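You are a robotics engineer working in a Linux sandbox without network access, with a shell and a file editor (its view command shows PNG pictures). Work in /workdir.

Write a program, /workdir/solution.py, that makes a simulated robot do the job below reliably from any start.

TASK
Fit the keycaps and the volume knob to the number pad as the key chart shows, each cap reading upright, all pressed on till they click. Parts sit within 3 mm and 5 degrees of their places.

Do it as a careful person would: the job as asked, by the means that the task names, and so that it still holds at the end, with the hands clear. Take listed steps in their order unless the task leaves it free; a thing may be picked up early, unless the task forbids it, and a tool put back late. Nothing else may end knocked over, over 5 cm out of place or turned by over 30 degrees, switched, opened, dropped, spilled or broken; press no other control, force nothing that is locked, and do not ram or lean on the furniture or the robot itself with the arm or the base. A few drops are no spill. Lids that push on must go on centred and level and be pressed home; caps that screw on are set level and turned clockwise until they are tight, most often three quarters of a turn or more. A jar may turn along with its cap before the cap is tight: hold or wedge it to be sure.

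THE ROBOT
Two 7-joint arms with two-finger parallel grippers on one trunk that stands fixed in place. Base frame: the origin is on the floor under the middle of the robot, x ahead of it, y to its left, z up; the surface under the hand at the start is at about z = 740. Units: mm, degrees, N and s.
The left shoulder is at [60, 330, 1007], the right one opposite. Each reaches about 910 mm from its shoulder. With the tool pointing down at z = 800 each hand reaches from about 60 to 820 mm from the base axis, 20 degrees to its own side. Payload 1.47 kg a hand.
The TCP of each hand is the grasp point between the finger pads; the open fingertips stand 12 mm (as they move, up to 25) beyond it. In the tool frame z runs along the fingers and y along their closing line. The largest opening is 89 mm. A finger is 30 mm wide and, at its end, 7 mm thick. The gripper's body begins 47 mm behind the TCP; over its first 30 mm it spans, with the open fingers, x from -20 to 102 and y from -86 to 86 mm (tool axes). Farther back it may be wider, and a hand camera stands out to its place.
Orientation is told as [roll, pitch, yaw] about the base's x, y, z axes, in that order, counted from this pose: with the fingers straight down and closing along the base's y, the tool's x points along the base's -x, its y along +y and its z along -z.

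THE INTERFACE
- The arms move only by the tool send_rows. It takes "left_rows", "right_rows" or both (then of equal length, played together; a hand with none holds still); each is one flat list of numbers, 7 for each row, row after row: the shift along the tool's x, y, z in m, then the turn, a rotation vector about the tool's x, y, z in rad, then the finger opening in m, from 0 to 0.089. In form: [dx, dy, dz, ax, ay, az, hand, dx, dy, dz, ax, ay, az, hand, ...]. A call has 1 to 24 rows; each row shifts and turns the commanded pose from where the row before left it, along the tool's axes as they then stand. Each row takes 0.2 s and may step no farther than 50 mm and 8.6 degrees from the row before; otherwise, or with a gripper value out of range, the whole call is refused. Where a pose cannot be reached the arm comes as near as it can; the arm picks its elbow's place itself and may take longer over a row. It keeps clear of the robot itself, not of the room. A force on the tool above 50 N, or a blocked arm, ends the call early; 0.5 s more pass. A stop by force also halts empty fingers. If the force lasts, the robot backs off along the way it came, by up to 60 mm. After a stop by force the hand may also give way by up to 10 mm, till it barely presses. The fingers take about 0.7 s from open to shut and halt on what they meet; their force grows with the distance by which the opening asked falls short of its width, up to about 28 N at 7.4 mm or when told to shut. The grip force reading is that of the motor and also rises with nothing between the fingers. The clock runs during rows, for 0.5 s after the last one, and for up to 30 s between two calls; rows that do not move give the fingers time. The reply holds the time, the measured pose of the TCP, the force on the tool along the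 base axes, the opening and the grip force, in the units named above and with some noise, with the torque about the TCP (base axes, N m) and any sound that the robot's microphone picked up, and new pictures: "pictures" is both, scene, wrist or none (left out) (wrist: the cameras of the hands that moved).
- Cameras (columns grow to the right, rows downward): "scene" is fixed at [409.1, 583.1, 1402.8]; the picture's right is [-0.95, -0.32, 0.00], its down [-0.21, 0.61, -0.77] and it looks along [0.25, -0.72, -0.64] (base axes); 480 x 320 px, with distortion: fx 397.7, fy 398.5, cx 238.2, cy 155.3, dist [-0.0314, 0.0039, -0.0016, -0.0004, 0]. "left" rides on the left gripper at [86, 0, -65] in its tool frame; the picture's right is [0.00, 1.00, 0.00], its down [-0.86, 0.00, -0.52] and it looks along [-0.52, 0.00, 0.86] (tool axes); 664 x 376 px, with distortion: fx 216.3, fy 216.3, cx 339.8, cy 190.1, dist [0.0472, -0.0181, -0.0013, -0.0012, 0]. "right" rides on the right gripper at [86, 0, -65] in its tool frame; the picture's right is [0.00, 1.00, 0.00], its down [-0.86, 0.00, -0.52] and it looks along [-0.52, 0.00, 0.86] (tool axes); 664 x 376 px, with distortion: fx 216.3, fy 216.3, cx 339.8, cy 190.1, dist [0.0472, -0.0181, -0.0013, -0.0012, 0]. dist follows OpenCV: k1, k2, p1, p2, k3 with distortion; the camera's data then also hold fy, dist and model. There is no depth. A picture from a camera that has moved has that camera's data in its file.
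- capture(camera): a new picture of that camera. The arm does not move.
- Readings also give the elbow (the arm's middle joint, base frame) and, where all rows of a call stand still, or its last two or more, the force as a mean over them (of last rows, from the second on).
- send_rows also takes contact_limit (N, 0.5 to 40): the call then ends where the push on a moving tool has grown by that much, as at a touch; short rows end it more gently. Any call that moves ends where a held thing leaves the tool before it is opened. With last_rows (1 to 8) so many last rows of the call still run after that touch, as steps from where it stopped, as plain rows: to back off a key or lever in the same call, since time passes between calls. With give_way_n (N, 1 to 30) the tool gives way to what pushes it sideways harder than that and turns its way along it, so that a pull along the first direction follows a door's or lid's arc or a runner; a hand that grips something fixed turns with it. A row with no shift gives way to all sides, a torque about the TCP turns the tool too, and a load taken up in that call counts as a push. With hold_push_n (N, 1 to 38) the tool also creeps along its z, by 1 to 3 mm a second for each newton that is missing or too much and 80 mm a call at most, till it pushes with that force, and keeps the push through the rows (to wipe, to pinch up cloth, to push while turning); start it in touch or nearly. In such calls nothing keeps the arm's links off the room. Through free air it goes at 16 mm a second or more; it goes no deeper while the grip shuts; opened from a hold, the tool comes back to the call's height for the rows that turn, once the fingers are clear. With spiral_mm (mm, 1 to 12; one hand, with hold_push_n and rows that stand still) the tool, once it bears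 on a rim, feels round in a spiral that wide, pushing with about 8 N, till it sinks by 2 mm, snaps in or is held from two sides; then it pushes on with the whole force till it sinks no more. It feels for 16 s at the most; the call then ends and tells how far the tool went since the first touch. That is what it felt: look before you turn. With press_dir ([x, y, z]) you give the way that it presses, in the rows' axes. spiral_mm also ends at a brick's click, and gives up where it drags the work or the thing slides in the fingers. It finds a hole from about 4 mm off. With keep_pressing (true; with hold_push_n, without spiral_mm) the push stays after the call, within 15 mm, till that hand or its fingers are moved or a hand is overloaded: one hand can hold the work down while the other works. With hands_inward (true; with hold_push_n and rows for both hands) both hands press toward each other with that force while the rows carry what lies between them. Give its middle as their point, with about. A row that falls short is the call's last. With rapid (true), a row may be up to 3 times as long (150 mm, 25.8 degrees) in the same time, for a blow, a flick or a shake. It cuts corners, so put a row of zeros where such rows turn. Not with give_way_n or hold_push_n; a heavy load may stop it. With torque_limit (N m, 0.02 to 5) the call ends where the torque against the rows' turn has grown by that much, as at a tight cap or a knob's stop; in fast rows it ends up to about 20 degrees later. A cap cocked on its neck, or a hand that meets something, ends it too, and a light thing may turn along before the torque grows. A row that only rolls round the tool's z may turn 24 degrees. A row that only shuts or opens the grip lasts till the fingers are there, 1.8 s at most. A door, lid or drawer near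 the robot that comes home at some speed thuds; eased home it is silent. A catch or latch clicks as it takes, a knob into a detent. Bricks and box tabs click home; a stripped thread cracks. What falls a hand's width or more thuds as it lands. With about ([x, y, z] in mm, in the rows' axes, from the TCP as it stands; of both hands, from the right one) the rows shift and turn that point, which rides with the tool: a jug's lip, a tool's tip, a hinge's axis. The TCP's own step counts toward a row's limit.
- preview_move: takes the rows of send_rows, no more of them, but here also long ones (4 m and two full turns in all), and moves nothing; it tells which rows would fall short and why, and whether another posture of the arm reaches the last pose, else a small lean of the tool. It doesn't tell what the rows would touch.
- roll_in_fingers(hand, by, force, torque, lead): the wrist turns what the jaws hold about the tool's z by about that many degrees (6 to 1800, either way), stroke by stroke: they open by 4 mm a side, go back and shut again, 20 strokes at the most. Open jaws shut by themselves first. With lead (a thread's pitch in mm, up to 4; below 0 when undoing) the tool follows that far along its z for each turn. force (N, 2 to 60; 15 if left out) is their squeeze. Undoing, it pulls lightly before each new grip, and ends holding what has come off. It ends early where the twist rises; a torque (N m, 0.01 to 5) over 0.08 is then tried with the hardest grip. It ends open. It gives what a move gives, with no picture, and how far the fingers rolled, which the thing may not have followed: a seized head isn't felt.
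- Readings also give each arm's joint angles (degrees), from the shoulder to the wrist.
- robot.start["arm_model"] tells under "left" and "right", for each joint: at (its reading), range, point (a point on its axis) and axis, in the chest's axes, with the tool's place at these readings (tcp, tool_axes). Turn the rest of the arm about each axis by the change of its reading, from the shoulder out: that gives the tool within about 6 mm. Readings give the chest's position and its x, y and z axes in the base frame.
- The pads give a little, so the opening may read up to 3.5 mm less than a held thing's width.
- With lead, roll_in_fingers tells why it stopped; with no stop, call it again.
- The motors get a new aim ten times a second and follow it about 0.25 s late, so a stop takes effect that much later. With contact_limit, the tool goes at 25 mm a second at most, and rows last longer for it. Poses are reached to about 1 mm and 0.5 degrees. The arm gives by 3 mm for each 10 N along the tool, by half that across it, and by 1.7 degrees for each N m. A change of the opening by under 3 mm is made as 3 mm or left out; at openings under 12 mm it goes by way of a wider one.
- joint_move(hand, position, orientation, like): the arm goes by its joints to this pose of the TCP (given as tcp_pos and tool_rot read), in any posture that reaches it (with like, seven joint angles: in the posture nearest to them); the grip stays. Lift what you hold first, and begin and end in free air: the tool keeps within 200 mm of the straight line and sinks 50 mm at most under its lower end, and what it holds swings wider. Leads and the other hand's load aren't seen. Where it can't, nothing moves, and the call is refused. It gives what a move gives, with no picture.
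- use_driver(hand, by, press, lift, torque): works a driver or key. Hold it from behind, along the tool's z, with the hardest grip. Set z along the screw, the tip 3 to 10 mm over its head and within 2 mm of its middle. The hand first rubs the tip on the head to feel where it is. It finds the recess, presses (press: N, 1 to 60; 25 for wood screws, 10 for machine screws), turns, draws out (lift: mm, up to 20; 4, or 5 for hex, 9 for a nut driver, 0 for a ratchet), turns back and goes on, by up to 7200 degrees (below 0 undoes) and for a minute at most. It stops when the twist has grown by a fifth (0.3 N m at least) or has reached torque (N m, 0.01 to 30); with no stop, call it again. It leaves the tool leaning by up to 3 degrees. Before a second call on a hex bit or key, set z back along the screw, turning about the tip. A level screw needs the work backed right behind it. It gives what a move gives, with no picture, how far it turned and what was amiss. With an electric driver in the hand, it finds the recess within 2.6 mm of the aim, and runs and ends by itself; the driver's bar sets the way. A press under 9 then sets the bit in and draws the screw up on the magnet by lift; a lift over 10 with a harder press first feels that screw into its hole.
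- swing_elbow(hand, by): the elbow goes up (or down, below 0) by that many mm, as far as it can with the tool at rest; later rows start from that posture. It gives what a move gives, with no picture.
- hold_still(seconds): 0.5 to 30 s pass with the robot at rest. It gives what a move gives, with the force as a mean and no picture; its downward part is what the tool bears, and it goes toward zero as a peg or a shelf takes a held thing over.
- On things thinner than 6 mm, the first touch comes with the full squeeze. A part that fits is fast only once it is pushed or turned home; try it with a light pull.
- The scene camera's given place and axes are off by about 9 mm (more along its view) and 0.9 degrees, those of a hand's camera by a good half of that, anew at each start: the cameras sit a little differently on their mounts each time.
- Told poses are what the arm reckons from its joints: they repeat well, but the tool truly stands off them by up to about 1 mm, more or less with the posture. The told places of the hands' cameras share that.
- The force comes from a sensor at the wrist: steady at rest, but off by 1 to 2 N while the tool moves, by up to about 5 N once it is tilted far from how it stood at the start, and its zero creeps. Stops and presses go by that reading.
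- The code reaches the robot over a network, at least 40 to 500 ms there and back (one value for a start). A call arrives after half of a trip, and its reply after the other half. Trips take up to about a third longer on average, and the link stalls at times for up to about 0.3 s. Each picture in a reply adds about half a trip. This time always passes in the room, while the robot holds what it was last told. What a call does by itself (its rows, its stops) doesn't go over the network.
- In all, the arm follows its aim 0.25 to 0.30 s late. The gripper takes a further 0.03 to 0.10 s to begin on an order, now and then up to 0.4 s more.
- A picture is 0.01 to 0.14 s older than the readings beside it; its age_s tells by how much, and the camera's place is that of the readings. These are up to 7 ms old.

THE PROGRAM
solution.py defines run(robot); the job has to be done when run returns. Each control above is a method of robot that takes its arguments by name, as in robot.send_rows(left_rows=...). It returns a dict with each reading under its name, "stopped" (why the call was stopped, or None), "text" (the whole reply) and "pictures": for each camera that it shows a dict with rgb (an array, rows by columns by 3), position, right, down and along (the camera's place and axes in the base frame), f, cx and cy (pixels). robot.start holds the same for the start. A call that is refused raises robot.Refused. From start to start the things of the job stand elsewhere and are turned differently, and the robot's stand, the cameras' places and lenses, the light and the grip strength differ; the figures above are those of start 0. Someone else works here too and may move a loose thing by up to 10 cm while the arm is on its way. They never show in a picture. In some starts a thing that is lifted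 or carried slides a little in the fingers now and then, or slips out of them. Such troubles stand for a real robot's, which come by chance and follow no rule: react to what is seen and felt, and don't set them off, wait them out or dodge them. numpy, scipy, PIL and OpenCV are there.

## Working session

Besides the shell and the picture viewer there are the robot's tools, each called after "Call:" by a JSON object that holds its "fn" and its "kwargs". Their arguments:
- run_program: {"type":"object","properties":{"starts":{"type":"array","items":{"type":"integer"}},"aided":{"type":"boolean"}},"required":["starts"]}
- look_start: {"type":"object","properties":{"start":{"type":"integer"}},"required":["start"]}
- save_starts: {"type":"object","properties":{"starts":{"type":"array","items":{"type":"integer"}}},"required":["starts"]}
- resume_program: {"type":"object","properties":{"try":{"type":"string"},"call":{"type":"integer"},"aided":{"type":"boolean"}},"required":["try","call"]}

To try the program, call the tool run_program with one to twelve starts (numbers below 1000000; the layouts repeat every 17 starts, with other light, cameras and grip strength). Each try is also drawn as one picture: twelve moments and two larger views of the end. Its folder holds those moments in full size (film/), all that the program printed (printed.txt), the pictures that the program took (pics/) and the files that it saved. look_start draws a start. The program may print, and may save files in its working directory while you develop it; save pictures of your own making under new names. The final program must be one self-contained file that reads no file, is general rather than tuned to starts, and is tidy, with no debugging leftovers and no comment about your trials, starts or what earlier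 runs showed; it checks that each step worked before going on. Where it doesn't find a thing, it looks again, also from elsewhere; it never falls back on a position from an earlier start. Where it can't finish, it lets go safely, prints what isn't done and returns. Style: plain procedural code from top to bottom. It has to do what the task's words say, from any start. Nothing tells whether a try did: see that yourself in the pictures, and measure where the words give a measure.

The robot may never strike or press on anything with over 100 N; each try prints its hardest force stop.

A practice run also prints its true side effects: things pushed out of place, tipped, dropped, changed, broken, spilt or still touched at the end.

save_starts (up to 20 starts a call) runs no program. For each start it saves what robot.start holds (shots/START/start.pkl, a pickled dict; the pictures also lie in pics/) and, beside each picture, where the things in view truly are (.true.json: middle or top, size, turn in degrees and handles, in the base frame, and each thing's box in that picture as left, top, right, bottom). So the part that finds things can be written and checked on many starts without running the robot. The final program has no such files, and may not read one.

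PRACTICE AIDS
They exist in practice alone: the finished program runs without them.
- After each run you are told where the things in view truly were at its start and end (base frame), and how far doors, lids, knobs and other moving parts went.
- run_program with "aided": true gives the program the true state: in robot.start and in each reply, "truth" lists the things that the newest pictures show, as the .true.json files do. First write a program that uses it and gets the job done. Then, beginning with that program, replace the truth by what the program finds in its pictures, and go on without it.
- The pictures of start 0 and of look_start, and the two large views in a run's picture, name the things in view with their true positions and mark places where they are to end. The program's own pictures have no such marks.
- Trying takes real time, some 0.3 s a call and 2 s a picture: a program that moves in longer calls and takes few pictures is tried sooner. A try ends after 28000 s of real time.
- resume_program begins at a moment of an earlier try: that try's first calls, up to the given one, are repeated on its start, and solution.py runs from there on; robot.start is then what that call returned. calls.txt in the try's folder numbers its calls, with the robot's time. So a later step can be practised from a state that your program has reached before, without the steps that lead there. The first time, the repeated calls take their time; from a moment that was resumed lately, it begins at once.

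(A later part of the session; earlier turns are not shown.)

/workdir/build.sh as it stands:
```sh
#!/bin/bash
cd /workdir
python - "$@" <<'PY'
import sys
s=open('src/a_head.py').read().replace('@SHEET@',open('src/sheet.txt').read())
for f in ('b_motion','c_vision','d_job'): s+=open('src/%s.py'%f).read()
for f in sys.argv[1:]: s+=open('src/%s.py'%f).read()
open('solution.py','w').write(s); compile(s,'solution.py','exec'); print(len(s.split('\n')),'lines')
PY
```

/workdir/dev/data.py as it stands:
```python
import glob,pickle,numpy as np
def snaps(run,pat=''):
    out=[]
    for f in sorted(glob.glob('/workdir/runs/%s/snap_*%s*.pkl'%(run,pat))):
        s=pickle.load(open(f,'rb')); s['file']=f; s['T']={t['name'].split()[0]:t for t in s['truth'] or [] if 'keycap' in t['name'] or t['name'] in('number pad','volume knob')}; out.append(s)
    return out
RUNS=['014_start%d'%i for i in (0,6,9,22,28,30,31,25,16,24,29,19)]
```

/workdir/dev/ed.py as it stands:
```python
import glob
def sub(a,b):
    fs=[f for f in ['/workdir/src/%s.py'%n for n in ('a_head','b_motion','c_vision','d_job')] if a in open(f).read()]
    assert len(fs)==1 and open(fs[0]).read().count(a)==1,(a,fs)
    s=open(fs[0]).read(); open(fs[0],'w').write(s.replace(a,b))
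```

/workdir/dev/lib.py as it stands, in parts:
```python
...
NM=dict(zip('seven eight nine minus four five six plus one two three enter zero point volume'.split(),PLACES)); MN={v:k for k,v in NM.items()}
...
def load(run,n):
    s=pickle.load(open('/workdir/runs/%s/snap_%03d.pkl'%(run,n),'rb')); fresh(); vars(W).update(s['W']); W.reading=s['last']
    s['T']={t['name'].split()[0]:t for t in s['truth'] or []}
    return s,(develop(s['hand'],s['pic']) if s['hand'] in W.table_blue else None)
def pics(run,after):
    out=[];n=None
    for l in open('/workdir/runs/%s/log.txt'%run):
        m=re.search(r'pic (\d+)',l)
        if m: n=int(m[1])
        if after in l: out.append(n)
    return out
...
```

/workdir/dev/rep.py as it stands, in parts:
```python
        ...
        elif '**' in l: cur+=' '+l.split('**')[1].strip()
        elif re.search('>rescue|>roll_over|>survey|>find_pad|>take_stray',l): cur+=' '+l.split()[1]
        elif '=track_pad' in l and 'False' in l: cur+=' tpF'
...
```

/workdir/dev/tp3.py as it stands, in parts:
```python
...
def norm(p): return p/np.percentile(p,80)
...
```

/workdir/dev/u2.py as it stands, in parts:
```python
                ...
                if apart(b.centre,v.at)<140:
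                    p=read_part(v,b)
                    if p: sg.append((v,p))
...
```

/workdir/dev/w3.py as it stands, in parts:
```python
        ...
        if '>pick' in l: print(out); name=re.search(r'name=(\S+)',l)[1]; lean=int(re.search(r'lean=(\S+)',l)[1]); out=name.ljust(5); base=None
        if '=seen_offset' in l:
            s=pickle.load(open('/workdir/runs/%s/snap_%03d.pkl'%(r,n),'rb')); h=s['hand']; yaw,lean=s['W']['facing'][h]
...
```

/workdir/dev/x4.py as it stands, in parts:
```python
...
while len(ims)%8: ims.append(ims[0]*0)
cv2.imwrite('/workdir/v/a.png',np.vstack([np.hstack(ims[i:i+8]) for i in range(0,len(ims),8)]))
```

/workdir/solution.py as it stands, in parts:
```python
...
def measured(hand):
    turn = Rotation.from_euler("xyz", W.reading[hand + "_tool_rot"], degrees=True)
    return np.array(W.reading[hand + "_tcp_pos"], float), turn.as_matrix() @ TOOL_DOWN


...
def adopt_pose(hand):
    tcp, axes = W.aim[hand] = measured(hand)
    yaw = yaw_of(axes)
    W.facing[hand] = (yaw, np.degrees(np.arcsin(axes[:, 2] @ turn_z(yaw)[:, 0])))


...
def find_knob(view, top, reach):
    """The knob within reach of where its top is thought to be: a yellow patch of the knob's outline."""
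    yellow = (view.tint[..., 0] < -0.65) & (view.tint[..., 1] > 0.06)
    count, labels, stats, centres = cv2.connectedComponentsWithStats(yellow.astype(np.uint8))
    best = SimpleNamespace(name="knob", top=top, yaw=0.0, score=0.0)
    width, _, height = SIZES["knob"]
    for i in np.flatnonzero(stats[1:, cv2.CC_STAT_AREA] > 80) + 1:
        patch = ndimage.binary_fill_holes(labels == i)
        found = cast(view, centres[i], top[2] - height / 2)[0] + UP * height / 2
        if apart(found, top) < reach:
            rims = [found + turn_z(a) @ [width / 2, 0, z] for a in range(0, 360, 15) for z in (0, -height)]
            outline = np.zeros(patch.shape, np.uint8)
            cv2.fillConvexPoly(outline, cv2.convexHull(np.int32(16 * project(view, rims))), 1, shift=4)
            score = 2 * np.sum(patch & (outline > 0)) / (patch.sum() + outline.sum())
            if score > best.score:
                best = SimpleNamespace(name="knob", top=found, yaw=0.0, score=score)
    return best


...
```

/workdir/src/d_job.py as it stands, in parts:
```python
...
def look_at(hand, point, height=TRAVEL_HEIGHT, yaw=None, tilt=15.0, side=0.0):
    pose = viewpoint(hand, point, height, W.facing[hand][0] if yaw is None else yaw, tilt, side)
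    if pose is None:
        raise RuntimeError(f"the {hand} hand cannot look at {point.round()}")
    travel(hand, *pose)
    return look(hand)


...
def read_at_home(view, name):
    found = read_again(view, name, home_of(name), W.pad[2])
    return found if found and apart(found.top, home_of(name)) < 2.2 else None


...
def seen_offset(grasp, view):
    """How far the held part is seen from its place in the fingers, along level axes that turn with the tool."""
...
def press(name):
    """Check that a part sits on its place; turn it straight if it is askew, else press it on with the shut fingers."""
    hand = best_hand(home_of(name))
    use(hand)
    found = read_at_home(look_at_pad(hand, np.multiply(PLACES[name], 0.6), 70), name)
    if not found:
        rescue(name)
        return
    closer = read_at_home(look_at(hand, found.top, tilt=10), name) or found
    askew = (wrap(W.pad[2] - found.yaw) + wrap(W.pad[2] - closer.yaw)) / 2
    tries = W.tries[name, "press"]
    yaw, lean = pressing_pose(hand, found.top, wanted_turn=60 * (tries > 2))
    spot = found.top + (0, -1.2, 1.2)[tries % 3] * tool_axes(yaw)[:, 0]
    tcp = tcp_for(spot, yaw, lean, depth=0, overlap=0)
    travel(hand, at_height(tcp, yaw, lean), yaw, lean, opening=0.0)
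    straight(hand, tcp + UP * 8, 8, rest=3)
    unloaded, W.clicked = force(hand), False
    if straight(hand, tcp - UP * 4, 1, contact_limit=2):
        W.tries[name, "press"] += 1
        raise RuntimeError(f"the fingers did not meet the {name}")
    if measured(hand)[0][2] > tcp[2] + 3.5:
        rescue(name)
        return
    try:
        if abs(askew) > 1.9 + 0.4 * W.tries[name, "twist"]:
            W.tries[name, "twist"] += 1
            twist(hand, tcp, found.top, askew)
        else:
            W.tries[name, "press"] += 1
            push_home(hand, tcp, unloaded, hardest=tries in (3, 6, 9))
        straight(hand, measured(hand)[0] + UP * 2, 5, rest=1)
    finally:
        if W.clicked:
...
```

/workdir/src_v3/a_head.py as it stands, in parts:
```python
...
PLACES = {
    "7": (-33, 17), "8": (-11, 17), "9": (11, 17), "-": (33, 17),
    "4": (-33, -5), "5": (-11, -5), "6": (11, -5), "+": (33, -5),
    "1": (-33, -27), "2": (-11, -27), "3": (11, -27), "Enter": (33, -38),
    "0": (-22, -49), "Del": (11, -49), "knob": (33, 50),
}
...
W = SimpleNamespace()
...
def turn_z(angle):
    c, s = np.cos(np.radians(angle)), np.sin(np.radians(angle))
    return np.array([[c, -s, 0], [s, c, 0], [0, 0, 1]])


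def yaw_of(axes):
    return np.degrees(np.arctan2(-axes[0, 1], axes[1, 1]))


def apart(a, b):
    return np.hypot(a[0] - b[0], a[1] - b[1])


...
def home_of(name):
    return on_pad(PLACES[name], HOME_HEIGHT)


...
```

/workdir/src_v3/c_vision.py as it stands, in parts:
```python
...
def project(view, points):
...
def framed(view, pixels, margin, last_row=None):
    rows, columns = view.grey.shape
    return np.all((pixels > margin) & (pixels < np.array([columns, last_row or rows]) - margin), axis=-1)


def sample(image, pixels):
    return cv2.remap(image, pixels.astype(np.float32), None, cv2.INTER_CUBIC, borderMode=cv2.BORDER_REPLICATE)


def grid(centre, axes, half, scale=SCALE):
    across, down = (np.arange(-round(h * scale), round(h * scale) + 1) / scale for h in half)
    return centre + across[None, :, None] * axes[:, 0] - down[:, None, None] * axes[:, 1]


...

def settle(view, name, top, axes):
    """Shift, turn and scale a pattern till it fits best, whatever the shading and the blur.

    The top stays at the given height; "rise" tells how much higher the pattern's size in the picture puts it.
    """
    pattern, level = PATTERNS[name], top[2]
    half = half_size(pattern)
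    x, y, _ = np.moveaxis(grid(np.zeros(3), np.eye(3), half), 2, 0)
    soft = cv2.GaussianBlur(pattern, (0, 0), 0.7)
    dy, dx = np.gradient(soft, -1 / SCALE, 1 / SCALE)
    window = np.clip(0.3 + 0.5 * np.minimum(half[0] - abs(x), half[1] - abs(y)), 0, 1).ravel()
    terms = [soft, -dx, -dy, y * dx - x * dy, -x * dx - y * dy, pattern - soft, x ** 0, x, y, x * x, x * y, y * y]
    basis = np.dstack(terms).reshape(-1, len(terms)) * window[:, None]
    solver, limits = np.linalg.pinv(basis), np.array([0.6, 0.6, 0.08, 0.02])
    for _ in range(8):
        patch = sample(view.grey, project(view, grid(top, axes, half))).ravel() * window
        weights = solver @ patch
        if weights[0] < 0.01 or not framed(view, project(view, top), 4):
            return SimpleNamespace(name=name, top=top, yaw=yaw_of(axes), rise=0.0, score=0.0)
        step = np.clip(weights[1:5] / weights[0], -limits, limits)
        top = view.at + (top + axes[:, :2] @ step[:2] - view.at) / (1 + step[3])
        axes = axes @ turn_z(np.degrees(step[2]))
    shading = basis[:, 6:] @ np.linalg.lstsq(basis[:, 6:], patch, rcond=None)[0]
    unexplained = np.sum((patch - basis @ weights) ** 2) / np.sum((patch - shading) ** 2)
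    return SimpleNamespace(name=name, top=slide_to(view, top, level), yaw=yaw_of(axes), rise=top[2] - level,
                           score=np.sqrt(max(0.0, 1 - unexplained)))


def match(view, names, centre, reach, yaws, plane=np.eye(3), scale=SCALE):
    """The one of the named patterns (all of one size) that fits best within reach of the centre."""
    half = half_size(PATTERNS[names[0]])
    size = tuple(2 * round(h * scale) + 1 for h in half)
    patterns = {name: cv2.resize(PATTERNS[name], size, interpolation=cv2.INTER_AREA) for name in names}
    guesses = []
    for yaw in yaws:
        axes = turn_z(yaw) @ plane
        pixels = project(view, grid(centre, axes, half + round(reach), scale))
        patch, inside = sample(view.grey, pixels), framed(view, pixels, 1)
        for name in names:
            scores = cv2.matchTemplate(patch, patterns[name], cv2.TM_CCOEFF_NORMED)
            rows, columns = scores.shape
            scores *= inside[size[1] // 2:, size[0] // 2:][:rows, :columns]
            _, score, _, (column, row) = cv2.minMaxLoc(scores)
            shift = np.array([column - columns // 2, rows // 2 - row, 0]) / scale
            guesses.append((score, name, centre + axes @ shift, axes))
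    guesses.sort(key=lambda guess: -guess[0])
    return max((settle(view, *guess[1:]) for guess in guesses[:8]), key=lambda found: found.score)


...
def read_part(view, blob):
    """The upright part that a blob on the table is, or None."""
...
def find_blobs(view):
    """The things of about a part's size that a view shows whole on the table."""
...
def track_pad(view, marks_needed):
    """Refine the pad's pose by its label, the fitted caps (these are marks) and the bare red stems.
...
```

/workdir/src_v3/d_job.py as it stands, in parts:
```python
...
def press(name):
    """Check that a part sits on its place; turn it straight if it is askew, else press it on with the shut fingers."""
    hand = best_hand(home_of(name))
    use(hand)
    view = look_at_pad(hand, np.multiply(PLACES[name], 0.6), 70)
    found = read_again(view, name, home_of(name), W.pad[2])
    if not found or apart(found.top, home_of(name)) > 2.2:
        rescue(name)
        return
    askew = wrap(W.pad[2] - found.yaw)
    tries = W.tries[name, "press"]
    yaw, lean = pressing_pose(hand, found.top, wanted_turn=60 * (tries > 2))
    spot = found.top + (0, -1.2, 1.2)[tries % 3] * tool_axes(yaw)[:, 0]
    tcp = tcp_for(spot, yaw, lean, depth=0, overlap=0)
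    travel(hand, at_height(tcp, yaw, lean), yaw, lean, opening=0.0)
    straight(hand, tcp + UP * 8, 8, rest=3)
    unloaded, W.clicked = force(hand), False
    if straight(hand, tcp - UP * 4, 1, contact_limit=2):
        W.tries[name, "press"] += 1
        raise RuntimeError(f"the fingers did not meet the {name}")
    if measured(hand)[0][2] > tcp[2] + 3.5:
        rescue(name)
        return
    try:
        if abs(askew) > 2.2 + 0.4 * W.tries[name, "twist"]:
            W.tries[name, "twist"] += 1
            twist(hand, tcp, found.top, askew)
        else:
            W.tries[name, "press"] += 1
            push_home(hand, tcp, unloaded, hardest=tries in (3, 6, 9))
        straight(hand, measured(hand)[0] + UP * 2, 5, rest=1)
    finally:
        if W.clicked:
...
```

```bash
cd /workdir && for d in runs/025_*; do echo == $d; sed -n '/>all_in_place/,$p' $d/log.txt | grep -E "all_in_place|pic |None|track_pad|!!" | cut -c1-150; sed -n '/>all_in_place/,$p' $d/log.txt | grep -o "score=[0-9.]*" | cut -d= -f2 | sort | head -3 | tr '\n' ' '; echo; done
```

```text
== runs/025_start104
1287.8  >all_in_place
1299.2    #905 pic 178
1299.2    =track_pad 1 -> True
1299.2  =all_in_place -> True
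0.93 0.95 0.96 
== runs/025_start113
1289.2  >all_in_place
1292.4    #922 pic 181
1292.4    =track_pad 1 -> True
1292.4  =all_in_place -> True
0.92 0.97 0.98 
== runs/025_start53
1066.8  >all_in_place
1078.2    #785 pic 157
1078.2    =track_pad 1 -> True
1078.2  =all_in_place -> True
0.92 0.93 0.94 
== runs/025_start58
1244.2  >all_in_place
1248.2    #745 pic 158
1248.2    =track_pad 1 -> True
1248.2  =all_in_place -> True
0.94 0.95 0.96 
== runs/025_start65
1454.2  >all_in_place
1457.7    #939 pic 184
1457.7    =track_pad 1 -> True
1457.7    =read_again knob [647.1 -32.9 770.7] 92.91 -> None
1460.9    #942 pic 185
1460.9    =track_pad 1 -> True
1460.9  =all_in_place -> True
0.94 0.97 0.98 
== runs/025_start66
 950.4  >all_in_place
 953.4    #722 pic 149
 953.4    =track_pad 1 -> True
 953.4    =read_again knob [499.9 -76.4 770.3] 96.61 -> None
 955.9    #725 pic 150
 955.9    =track_pad 1 -> True
 955.9  =all_in_place -> True
0.93 0.94 0.95 
```

```bash
cd /workdir && cat > dev/x5.py <<'E'
import sys,glob,re,pickle,numpy as np
wrap=lambda a:(a+180)%360-180
PL={"seven":(-33,17),"eight":(-11,17),"nine":(11,17),"minus":(33,17),"four":(-33,-5),"five":(-11,-5),"six":(11,-5),"plus":(33,-5),"one":(-33,-27),"two":(-11,-27),"three":(11,-27),"enter":(33,-38),"zero":(-22,-49),"point":(11,-49),"volume":(33,50)}
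for d in sorted(x for g in sys.argv[1:] for x in glob.glob('/workdir/runs/%s_*'%g)):
    L=open(d+'/log.txt').read().split('\n'); T={}
    for f in sorted(glob.glob(d+'/snap_*'))[-3:]:
        for t in pickle.load(open(f,'rb'))['truth'] or []: T[t['name'].split()[0]]=t
    p=T['number']; c,s=np.cos(np.radians(p['yaw'])),np.sin(np.radians(p['yaw'])); R=np.array([[c,-s],[s,c]])
    print(d[-11:],'yaw',[int(wrap(T[n]['yaw']-p['yaw'])) for n in PL if n!='volume' and n in T],'off %.1f'%max(np.linalg.norm(np.array(T[n]['centre'][:2])-p['centre'][:2]-R@PL[n]) for n in PL if n in T),'z',{T[n]['centre'][2] for n in PL if n in T})
    E=[];none=0;tw=0
    for i in [i for i,l in enumerate(L) if '>press ' in l]:
        j=i+1
        while j<len(L) and not re.match(r'\s*[\d.]+  [>=E]',L[j]): j+=1
        S='\n'.join(L[i:j]); tw+='>twist' in S
        if 'knob' in L[i]: continue
        m=re.findall(r'=read_again \S+ \[.*?\] (\S+) -> (?:None|.*?yaw=(\S+))',S); t=re.findall(r'TRUE.*?dyaw(\S+)',S)
        if len(m)==2:
            if not m[1][1]: none+=1; continue
            E.append([wrap(float(x[1])-float(x[0]))-float(t[0]) for x in m])
    E=np.array(E); print('   errors first %.2f second %.2f mean %.2f max %.1f; second unread %d; twists %d'%(E[:,0].std(),E[:,1].std(),E.mean(1).std(),np.abs(E.mean(1)).max(),none,tw))
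E
python dev/x5.py 025
```

```text
25_start104 yaw [1, -1, 1, 1, -1, 0, -1, -1, 1, 0, 0, 0, 0, 1] off 0.8 z {764.0, 765.0}
   errors first 0.84 second 1.52 mean 1.01 max 2.8; second unread 0; twists 0
25_start113 yaw [0, 0, 0, 0, -1, 0, 0, 0, 1, -1, 0, 0, 0, 0] off 0.9 z {764.0, 765.0}
   errors first 0.57 second 0.85 mean 0.62 max 1.7; second unread 0; twists 6
025_start53 yaw [1, 1, 0, -2, 0, 0, 0, 0, 0, 0, -1, 0, 0, -1] off 0.9 z {764.0, 765.0}
   errors first 1.33 second 1.94 mean 1.47 max 2.7; second unread 0; twists 5
025_start58 yaw [2, -1, -1, 0, 2, -1, -1, 0, 2, 0, 1, 0, 0, 2] off 0.9 z {764.0, 765.0}
   errors first 0.55 second 1.73 mean 0.99 max 1.8; second unread 0; twists 0
025_start65 yaw [-2, 0, 0, -1, -1, -2, 1, -1, -1, -2, 0, 0, 0, -3] off 0.8 z {764.0, 765.0}
   errors first 1.13 second 2.08 mean 1.32 max 3.4; second unread 0; twists 3
025_start66 yaw [-1, 0, -1, 0, 0, 0, 1, 2, -1, 0, 0, 0, -1, 2] off 1.2 z {764.0, 765.0}
   errors first 0.97 second 1.78 mean 1.23 max 2.3; second unread 0; twists 3
```

```bash
cd /workdir && cat > dev/x6.py <<'E'
exec(open('/workdir/dev/lib.py').read())
from multiprocessing import Pool
def one(a):
    r,n=a; out=[]
    s,v=load(r,n)
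    if v is None or W.pad is None or not W.fitted or apart(v.at,W.pad)>150 or not track_pad(v,1): return out
    for name in W.fitted-{'knob'}:
        if MN[name] not in s['T'] or not framed(v,project(v,home_of(name)),15,215): continue
        g=match(v,[name],home_of(name),3,[W.pad[2]])
        if g.score>0.87: out.append((r,n,name,s['hand'],wrap(g.yaw-s['T'][MN[name]]['yaw']),np.linalg.norm(v.at-g.top),*project(v,g.top),wrap(W.facing[s['hand']][0]-W.pad[2]),g.score,W.facing[s['hand']][1],s['pic'].get('age_s',0)))
    return out
J=[(d.split('/')[-2],int(d[-7:-4])) for d in sorted(glob.glob('/workdir/runs/025_*/snap_*'))]
R=[x for o in Pool(8).map(one,J) for x in o]; pickle.dump(R,open('/workdir/dev/x6.pkl','wb')); print(len(R))
E
nproc; time OMP_NUM_THREADS=1 OPENBLAS_NUM_THREADS=1 python dev/x6.py && python - <<'E'
import pickle,numpy as np
R=pickle.load(open('/workdir/dev/x6.pkl','rb')); A=np.array([r[4:] for r in R]); run=np.array([r[0] for r in R]); nm=np.array([r[2] for r in R])
for r in sorted(set(run)):
    print(r,' '.join('%d:%.2f(%d)'%(lo,A[m,0].std(),m.sum()) for lo,hi in ((70,100),(100,120),(120,140),(140,170),(170,250)) for m in [(run==r)&(A[:,1]>lo)&(A[:,1]<hi)] if m.sum()>2))
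for n in sorted(set(nm)): print(n,'%.2f %.2f'%(A[nm==n,0].mean(),A[nm==n,0].std()),end=' | ')
print()
for lo in range(0,220,20):
    print(lo,' '.join('%5.2f/%4.2f'%(A[m,0].mean(),A[m,0].std()) if m.sum()>4 else '     -    ' for x in range(200,480,35) for m in [(A[:,3]>lo)&(A[:,3]<lo+20)&(A[:,2]>x)&(A[:,2]<x+35)&(A[:,1]<170)]))
E
```

```text
2
2337
025_start104 100:1.62(40) 120:1.03(105) 140:1.01(73) 170:0.89(96)
025_start113 70:0.93(15) 100:0.49(103) 120:0.39(161) 140:0.49(45) 170:0.65(119)
025_start53 100:1.63(21) 120:1.41(96) 140:1.11(134) 170:0.92(97)
025_start58 70:1.73(15) 100:1.77(80) 120:1.28(139) 140:1.01(43) 170:0.93(105)
025_start65 70:1.67(23) 100:1.54(98) 120:1.05(131) 140:0.95(74) 170:0.78(107)
025_start66 70:1.73(21) 100:1.21(80) 120:1.17(141) 140:1.02(52) 170:0.83(113)
+ -0.08 1.24 | - 0.21 1.13 | 0 -0.21 0.97 | 1 -0.45 0.99 | 2 -0.36 0.94 | 3 -0.11 0.87 | 4 -0.80 1.22 | 5 0.46 1.36 | 6 0.36 0.87 | 7 -0.45 0.86 | 8 0.37 0.53 | 9 -0.07 0.85 | Del -0.04 1.69 | Enter -0.06 1.26 | 
0      -          -          -          -          -          -          -          -    
20      -     -0.07/1.47  0.14/1.41 -0.07/1.45  0.58/1.42  0.29/1.68 -1.28/1.37      -    
40 -0.46/1.42 -0.14/1.27 -0.44/1.66 -0.55/1.72 -0.10/1.52 -0.24/1.45 -0.54/2.08  0.21/1.66
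60      -     -0.04/0.99  0.27/1.46 -0.37/1.70 -0.06/1.26 -0.17/1.37 -0.03/1.45      -    
80      -     -0.50/1.21 -0.27/1.26 -0.21/1.03 -0.15/1.38  0.03/1.64 -0.16/1.48  0.80/1.85
100 -0.51/1.01 -0.35/1.04 -0.10/1.32  0.39/0.92  0.03/1.12 -0.06/1.45  0.36/1.44 -0.42/1.71
120 -0.85/1.01 -0.55/1.28 -0.24/1.21  0.14/1.18 -0.02/1.14  0.15/1.22 -0.10/1.07 -0.06/1.31
140  0.11/1.34 -0.22/0.76 -0.16/0.85  0.00/0.82 -0.11/0.67  0.17/0.98 -0.05/1.21 -1.19/0.90
160 -0.20/0.44 -0.26/1.23 -0.25/0.96 -0.11/0.98 -0.21/0.85  0.02/1.02 -0.18/1.06  0.41/0.60
180 -0.10/1.17 -0.05/0.66 -0.03/0.90 -0.12/0.94  0.15/1.09 -0.02/0.97 -0.20/1.08      -    
200      -          -          -          -          -          -          -          -    
real	0m46.669s
user	1m18.288s
sys	0m11.728s
```

```bash
cd /workdir && python - <<'E'
exec(open('/workdir/dev/lib.py').read())
R=pickle.load(open('/workdir/dev/x6.pkl','rb'))
rows=[]
for run,name in (('025_start58','Del'),('025_start58','5'),('025_start65','+'),('025_start66','4'),('025_start113','Del')):
    S=[r for r in R if r[0]==run and r[2]==name]
    print(run,name,[(int(r[5]),round(r[4],1)) for r in S][:30])
    S=sorted(S,key=lambda r:r[5]); S=[S[int(i)] for i in np.linspace(0,len(S)-1,8)]; ims=[]
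    for r in S:
        s,v=load(run,r[1]); track_pad(v,1); g=match(v,[name],home_of(name),3,[W.pad[2]])
        im=sample(v.picture['rgb'],project(v,grid(g.top,turn_z(s['T'][MN[name]]['yaw']),(10,10),8)))[...,::-1].copy()
        cv2.rectangle(im,(28,28),(132,132),(0,255,0),1); cv2.putText(im,'%d %.1f'%(r[5],r[4]),(2,11),0,0.45,(0,255,255),1); ims.append(im)
    rows.append(np.hstack(ims))
cv2.imwrite('/workdir/v/a.png',np.vstack(rows))
E
```

```text
025_start58 Del [(218, np.float64(-1.7)), (119, np.float64(-2.3)), (102, np.float64(-2.2)), (128, np.float64(-2.6)), (201, np.float64(-3.2)), (265, np.float64(1.5)), (144, np.float64(-2.3)), (125, np.float64(-2.4)), (164, np.float64(-0.2))]
025_start58 5 [(149, np.float64(0.4))]
025_start65 + [(189, np.float64(0.1)), (136, np.float64(0.8)), (94, np.float64(2.4)), (145, np.float64(0.2)), (124, np.float64(2.2)), (189, np.float64(-0.0)), (188, np.float64(0.2)), (155, np.float64(-0.1)), (188, np.float64(-0.4)), (100, np.float64(1.6)), (83, np.float64(2.3)), (126, np.float64(2.1)), (117, np.float64(2.3)), (144, np.float64(1.1)), (135, np.float64(0.4))]
025_start66 4 [(209, np.float64(-2.1)), (141, np.float64(-1.3)), (127, np.float64(-2.4)), (202, np.float64(-2.4)), (134, np.float64(-0.9)), (109, np.float64(-2.7)), (209, np.float64(-1.1)), (208, np.float64(-1.1)), (114, np.float64(0.4)), (95, np.float64(0.6)), (124, np.float64(-1.9)), (191, np.float64(-1.1)), (122, np.float64(-0.9)), (106, np.float64(-2.7)), (131, np.float64(-1.2)), (131, np.float64(-1.6)), (202, np.float64(-0.7)), (127, np.float64(-2.6)), (115, np.float64(-3.0)), (190, np.float64(-0.9)), (138, np.float64(-2.2)), (116, np.float64(-1.4)), (202, np.float64(-1.3)), (130, np.float64(-2.4)), (203, np.float64(-0.3)), (111, np.float64(-3.0)), (90, np.float64(1.2)), (125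, np.float64(-2.8)), (126, np.float64(-2.1)), (191, np.float64(-0.7))]
025_start113 Del [(191, np.float64(-0.3)), (135, np.float64(0.2)), (111, np.float64(-0.2)), (193, np.float64(0.1)), (136, np.float64(0.2)), (193, np.float64(-0.1)), (118, np.float64(-0.3)), (101, np.float64(-1.2)), (122, np.float64(-0.0)), (106, np.float64(0.0)), (127, np.float64(-0.3)), (190, np.float64(0.2)), (130, np.float64(0.1)), (110, np.float64(-0.3)), (124, np.float64(0.1)), (123, np.float64(0.5)), (124, np.float64(0.1)), (192, np.float64(-0.2)), (141, np.float64(-0.3)), (127, np.float64(-0.6)), (141, np.float64(-0.4)), (127, np.float64(-0.2)), (193, np.float64(0.2)), (109, np.float64(0.5)), (90, np.float64(2.2)), (142, np.float64(-0.2))]
```

View /workdir/v/a.png

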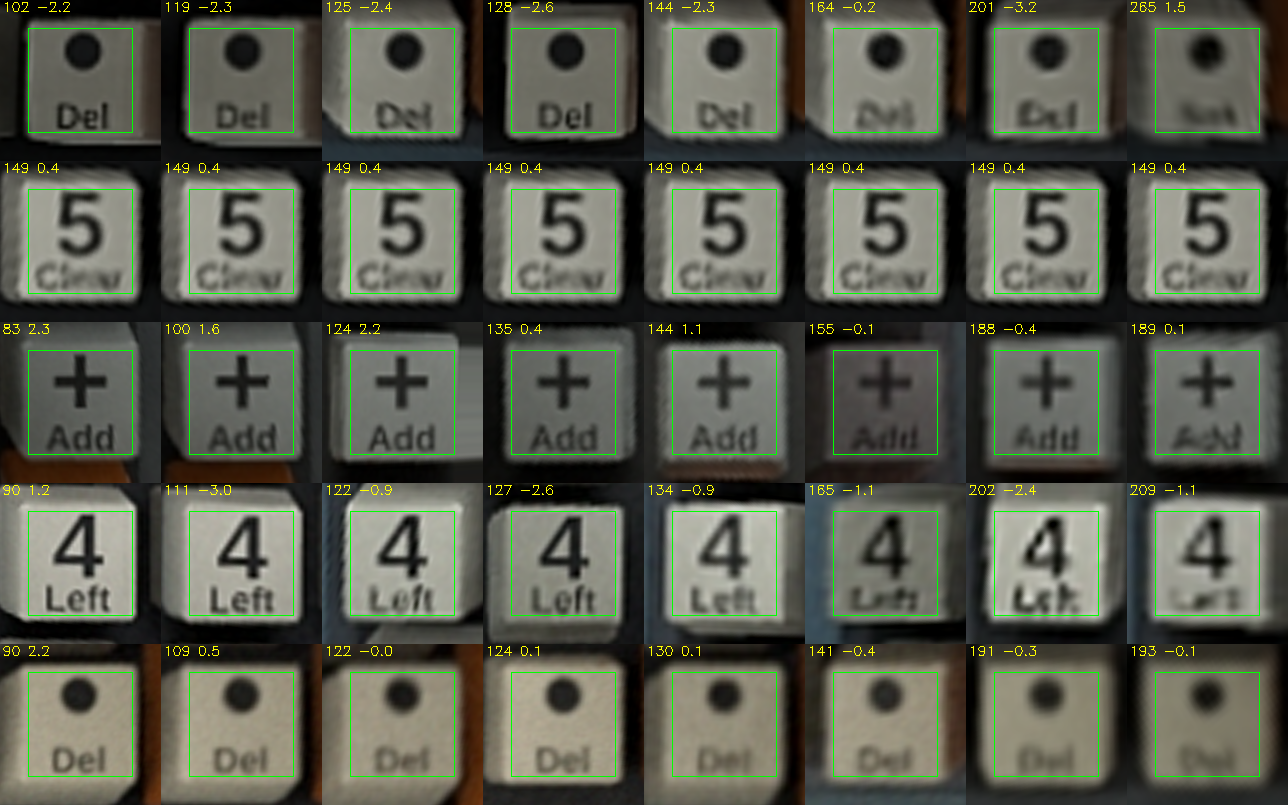

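```bash
cd /workdir && cat > dev/x7.py <<'E'
exec(open('/workdir/dev/lib.py').read())
import inspect
from multiprocessing import Pool
SRC=open('/workdir/src/c_vision.py').read(); a=SRC.index('def settle'); S0=SRC[a:SRC.index('def match')]
V={'old':S0,
   'damp.5x8':S0.replace('np.clip(weights[1:5] / weights[0]','np.clip(0.5 * weights[1:5] / weights[0]'),
   'damp.6x10':S0.replace('np.clip(weights[1:5] / weights[0]','np.clip(0.6 * weights[1:5] / weights[0]').replace('range(8)','range(10)'),
   'ramp':S0.replace('for _ in range(8)','for gain in np.linspace(1, 0.3, 10)').replace('np.clip(weights[1:5] / weights[0], -limits, limits)','gain * np.clip(weights[1:5] / weights[0], -limits, limits)'),
   'damp.4x30':S0.replace('np.clip(weights[1:5] / weights[0]','np.clip(0.4 * weights[1:5] / weights[0]').replace('range(8)','range(30)'),
}
def one(a):
    r,n=a; out=[]
    s,v=load(r,n); exec(V['ramp'],globals())
    if v is None or W.pad is None or not W.fitted or apart(v.at,W.pad)>150 or not track_pad(v,1): return out
    for name in W.fitted-{'knob'}:
        if MN[name] not in s['T'] or not framed(v,project(v,home_of(name)),15,215): continue
        G=[]
        for k in V:
            exec(V[k],globals()); G.append(match(v,[name],home_of(name),3,[W.pad[2]+3*(-1)**n]))
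        if min(g.score for g in G)>0.85: out.append((r,np.linalg.norm(v.at-G[0].top),[wrap(g.yaw-s['T'][MN[name]]['yaw']) for g in G],[g.score for g in G],[apart(g.top,G[-1].top) for g in G]))
    return out
J=[(d.split('/')[-2],int(d[-7:-4])) for d in sorted(glob.glob('/workdir/runs/025_*/snap_*'))][::2]
R=[x for o in Pool(2).map(one,J) for x in o]
D=np.array([r[1] for r in R]);E=np.array([r[2] for r in R]);SC=np.array([r[3] for r in R]);P=np.array([r[4] for r in R])
np.set_printoptions(precision=2); print(list(V))
for lo,hi in ((70,100),(100,120),(120,140),(140,170),(170,250)):
    m=(D>lo)&(D<hi); print(lo,m.sum(),'std',E[m].std(0),'max',np.abs(E[m]).max(0),'score',SC[m].mean(0),'pos',P[m].mean(0))
E
OMP_NUM_THREADS=1 OPENBLAS_NUM_THREADS=1 python dev/x7.py
```

```text
['old', 'damp.5x8', 'damp.6x10', 'ramp', 'damp.4x30']
70 51 std [1.91 0.47 0.51 0.47 0.47] max [3.9  1.39 1.41 1.4  1.4 ] score [0.94 0.96 0.96 0.96 0.96] pos [0.18 0.   0.01 0.   0.  ]
100 248 std [1.84 0.54 0.6  0.54 0.54] max [4.2  1.58 2.64 1.58 1.59] score [0.95 0.97 0.97 0.97 0.97] pos [0.13 0.   0.   0.   0.  ]
120 274 std [1.22 0.51 0.51 0.51 0.51] max [3.59 1.49 1.5  1.5  1.5 ] score [0.98 0.98 0.98 0.98 0.98] pos [0.06 0.   0.   0.   0.  ]
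140 262 std [1.18 0.58 0.59 0.58 0.58] max [3.42 1.71 1.72 1.71 1.71] score [0.97 0.97 0.97 0.97 0.97] pos [0.05 0.   0.   0.   0.  ]
170 301 std [0.84 0.83 0.83 0.83 0.83] max [2.98 3.02 2.99 2.99 2.99] score [0.95 0.95 0.95 0.95 0.95] pos [0. 0. 0. 0. 0.]
```

```bash
cd /workdir && python - <<'E'
exec(open('/workdir/dev/ed.py').read())
sub('''    for _ in range(8):
        patch = sample''','''    for gain in np.linspace(1, 0.3, 10):
        patch = sample''')
sub('step = np.clip(weights[1:5] / weights[0], -limits, limits)','step = gain * np.clip(weights[1:5] / weights[0], -limits, limits)')
sub('''    closer = read_at_home(look_at(hand, found.top, tilt=10), name) or found
    askew = (wrap(W.pad[2] - found.yaw) + wrap(W.pad[2] - closer.yaw)) / 2
''','''    askew = wrap(W.pad[2] - found.yaw)
''')
sub('abs(askew) > 1.9 + 0.4','abs(askew) > 2.2 + 0.4')
E
grep -n "\.rise\|rise=" src/[a-d]*.py
cat > dev/x8.py <<'E'
exec(open('/workdir/dev/lib.py').read())
from multiprocessing import Pool
def src(d):
    S=open('/workdir/%s/c_vision.py'%d).read(); return S[S.index('def settle'):S.index('def match')]
V=[src('src_v3'),src('src')]
def one(a):
    kind,r,n=a; s,v=load(r,n); out=[]
    if v is None: return []
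    if kind=='held':
        g=W.held
        if not g or g.name=='knob' or not hasattr(g,'offset'): return []
        o=[]
        for c in V: exec(c,globals()); o.append(seen_offset(g,v))
        return [('held',r,n,g.name,o)]
    for b in find_blobs(v):
        if apart(b.centre,v.at)>130: continue
        o=[]
        for c in V: exec(c,globals()); o.append(read_part(v,b))
        t=min(s['truth'],key=lambda t:apart(t['centre'],b.centre))
        out.append(('blob',r,n,(NM.get(t['name'].split()[0],t['name']) if apart(t['centre'],b.centre)<18 else None,t['tilt'],t['yaw']),[x and (x.name,x.score,x.yaw) for x in o]))
    return out
runs=[d.split('/')[-1] for d in sorted(glob.glob('/workdir/runs/025_*')+glob.glob('/workdir/runs/022_*'))]
J=[('held',r,n) for r in runs for n in sorted(set(pics(r,'=seen_offset')))]+[('blob',r,n) for r in runs for n in sorted(set(pics(r,'=read_part')+pics(r,'>roll_over')))]
R=[x for o in Pool(2).map(one,J,8) for x in o]; np.set_printoptions(precision=2)
H=[x for x in R if x[0]=='held']; d=np.array([np.linalg.norm(x[4][0]-x[4][1]) for x in H]); print(len(H),np.percentile(d,[50,90,99,100]))
for x,e in zip(H,d):
    if e>0.6: print(x)
B=[x for x in R if x[0]=='blob']
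for k in (0,1):
    up=[x for x in B if x[3][0] in PLACES and x[3][1]<8]
    print('upright',len(up),'right',sum(bool(x[4][k]) and x[4][k][0]==x[3][0] for x in up),'wrong',[x[1:] for x in B if x[4][k] and x[3][0]!='knob' and (x[4][k][0]!=x[3][0] or x[3][1]>20 or abs(wrap(x[4][k][2]-x[3][2]))>10)],'others',len(B)-len(up))
E
time OMP_NUM_THREADS=1 OPENBLAS_NUM_THREADS=1 python dev/x8.py
```

```text
src/c_vision.py:100:            return SimpleNamespace(name=name, top=top, yaw=yaw_of(axes), rise=0.0, score=0.0)
src/c_vision.py:106:    return SimpleNamespace(name=name, top=slide_to(view, top, level), yaw=yaw_of(axes), rise=top[2] - level,multiprocessing.pool.RemoteTraceback: 
"""
Traceback (most recent call last):
  File "/workdir/dev/x8.py", line 19, in one
    t=min(s['truth'],key=lambda t:apart(t['centre'],b.centre))
ValueError: min() iterable argument is empty
"""

The above exception was the direct cause of the following exception:

Traceback (most recent call last):
  File "/workdir/dev/x8.py", line 24, in <module>
    R=[x for o in Pool(2).map(one,J,8) for x in o]; np.set_printoptions(precision=2)
                  ~~~~~~~~~~~^^^^^^^^^
ValueError: min() iterable argument is empty

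real	4m26.949s
user	8m22.487s
sys	0m16.739s
```

```bash
cd /workdir && python - <<'E'
exec(open('/workdir/dev/ed.py').read())
sub('''    """Shift, turn and scale a pattern till it fits best, whatever the shading and the blur.

    The top stays at the given height; "rise" tells how much higher the pattern's size in the picture puts it.
    """''','''    """Shift, turn and scale a pattern till it fits best, whatever the shading and the blur. The height is kept."""''')
sub('yaw=yaw_of(axes), rise=0.0, score=0.0)','yaw=yaw_of(axes), score=0.0)')
sub('''yaw=yaw_of(axes), rise=top[2] - level,
''','''yaw=yaw_of(axes),
''')
E
sed -i "s/        t=min(s\['truth'\],/        t=min(s['truth']+[dict(name='far',centre=[0,0],tilt=0,yaw=0)],/" dev/x8.py
time OMP_NUM_THREADS=1 OPENBLAS_NUM_THREADS=1 python dev/x8.py
```

```text
346 [0.01 0.18 0.42 0.47]
upright 681 right 680 wrong [('022_start16', 160, (None, 0, 0), [('3', np.float64(0.9891324242039383), np.float64(8.69435103066328)), ('3', np.float64(0.9891401983782451), np.float64(8.70318309175809))]), ('022_start16', 161, (None, 0, 0), [('3', np.float64(0.9864546430508515), np.float64(8.909051138496158)), ('3', np.float64(0.9864645805628747), np.float64(8.905772582681871))]), ('022_start7', 7, (None, 0, 137.0), [('knob', np.float64(0.9379411048917011), 0.0), ('knob', np.float64(0.9379411048917011), 0.0)]), ('022_start7', 159, (None, 0, 0), [('Del', np.float64(0.9938340957533145), np.float64(-75.15066244850365)), ('Del', np.float64(0.9938325014026587), np.float64(-75.17092883153023))])] others 607
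upright 681 right 680 wrong [('022_start16', 160, (None, 0, 0), [('3', np.float64(0.9891324242039383), np.float64(8.69435103066328)), ('3', np.float64(0.9891401983782451), np.float64(8.70318309175809))]), ('022_start16', 161, (None, 0, 0), [('3', np.float64(0.9864546430508515), np.float64(8.909051138496158)), ('3', np.float64(0.9864645805628747), np.float64(8.905772582681871))]), ('022_start7', 7, (None, 0, 137.0), [('knob', np.float64(0.9379411048917011), 0.0), ('knob', np.float64(0.9379411048917011), 0.0)]), ('022_start7', 159, (None, 0, 0), [('Del', np.float64(0.9938340957533145), np.float64(-75.15066244850365)), ('Del', np.float64(0.9938325014026587), np.float64(-75.17092883153023))])] others 607
real	4m32.281s
user	8m34.208s
sys	0m16.226s
```

```bash
cd /workdir && ./build.sh && awk 'length>120' solution.py | head; rm -rf src_v4; cp -r src src_v4; python - <<'E'
import ast,re
S=open('/workdir/solution.py').read(); t=ast.parse(S)
names=[n.name for n in t.body if isinstance(n,ast.FunctionDef)]+[x.id for n in t.body if isinstance(n,ast.Assign) for tg in n.targets for x in ast.walk(tg) if isinstance(x,ast.Name)]
print('used once:',[n for n in names if len(re.findall(r'\b%s\b'%n,S))<2])
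print('W attrs once:',[a for a in set(re.findall(r'W\.(\w+)',S)) if len(re.findall(r'W\.%s\b'%a,S))<2])
for f in t.body:
    if isinstance(f,ast.FunctionDef):
        st={x.id for x in ast.walk(f) if isinstance(x,ast.Name) and isinstance(x.ctx,ast.Store)}|{a.arg for a in f.args.args}; ld={x.id for x in ast.walk(f) if isinstance(x,ast.Name) and isinstance(x.ctx,ast.Load)}
        if st-ld-{'_'}: print(f.name,st-ld-{'_'})
E
```

```text
1344 lines
used once: ['run']
W attrs once: []
adopt_pose {'tcp'}
find_knob {'count'}
```

```bash
cd /workdir && python - <<'E'
exec(open('/workdir/dev/ed.py').read())
sub('    tcp, axes = W.aim[hand] = measured(hand)\n','    _, axes = W.aim[hand] = measured(hand)\n')
sub('    count, labels, stats, centres = cv2.connectedComponentsWithStats(yellow','    _, labels, stats, centres = cv2.connectedComponentsWithStats(yellow')
E
./build.sh && python -c "exec(open('solution.py').read()); print(run)" && md5sum solution.py && rm -rf src_v4 && cp -r src src_v4
```

```text
1344 lines
<function run at 0x7fd7c747d800>
9d8b9165fa031ddbbf900d885398ce11  solution.py
```

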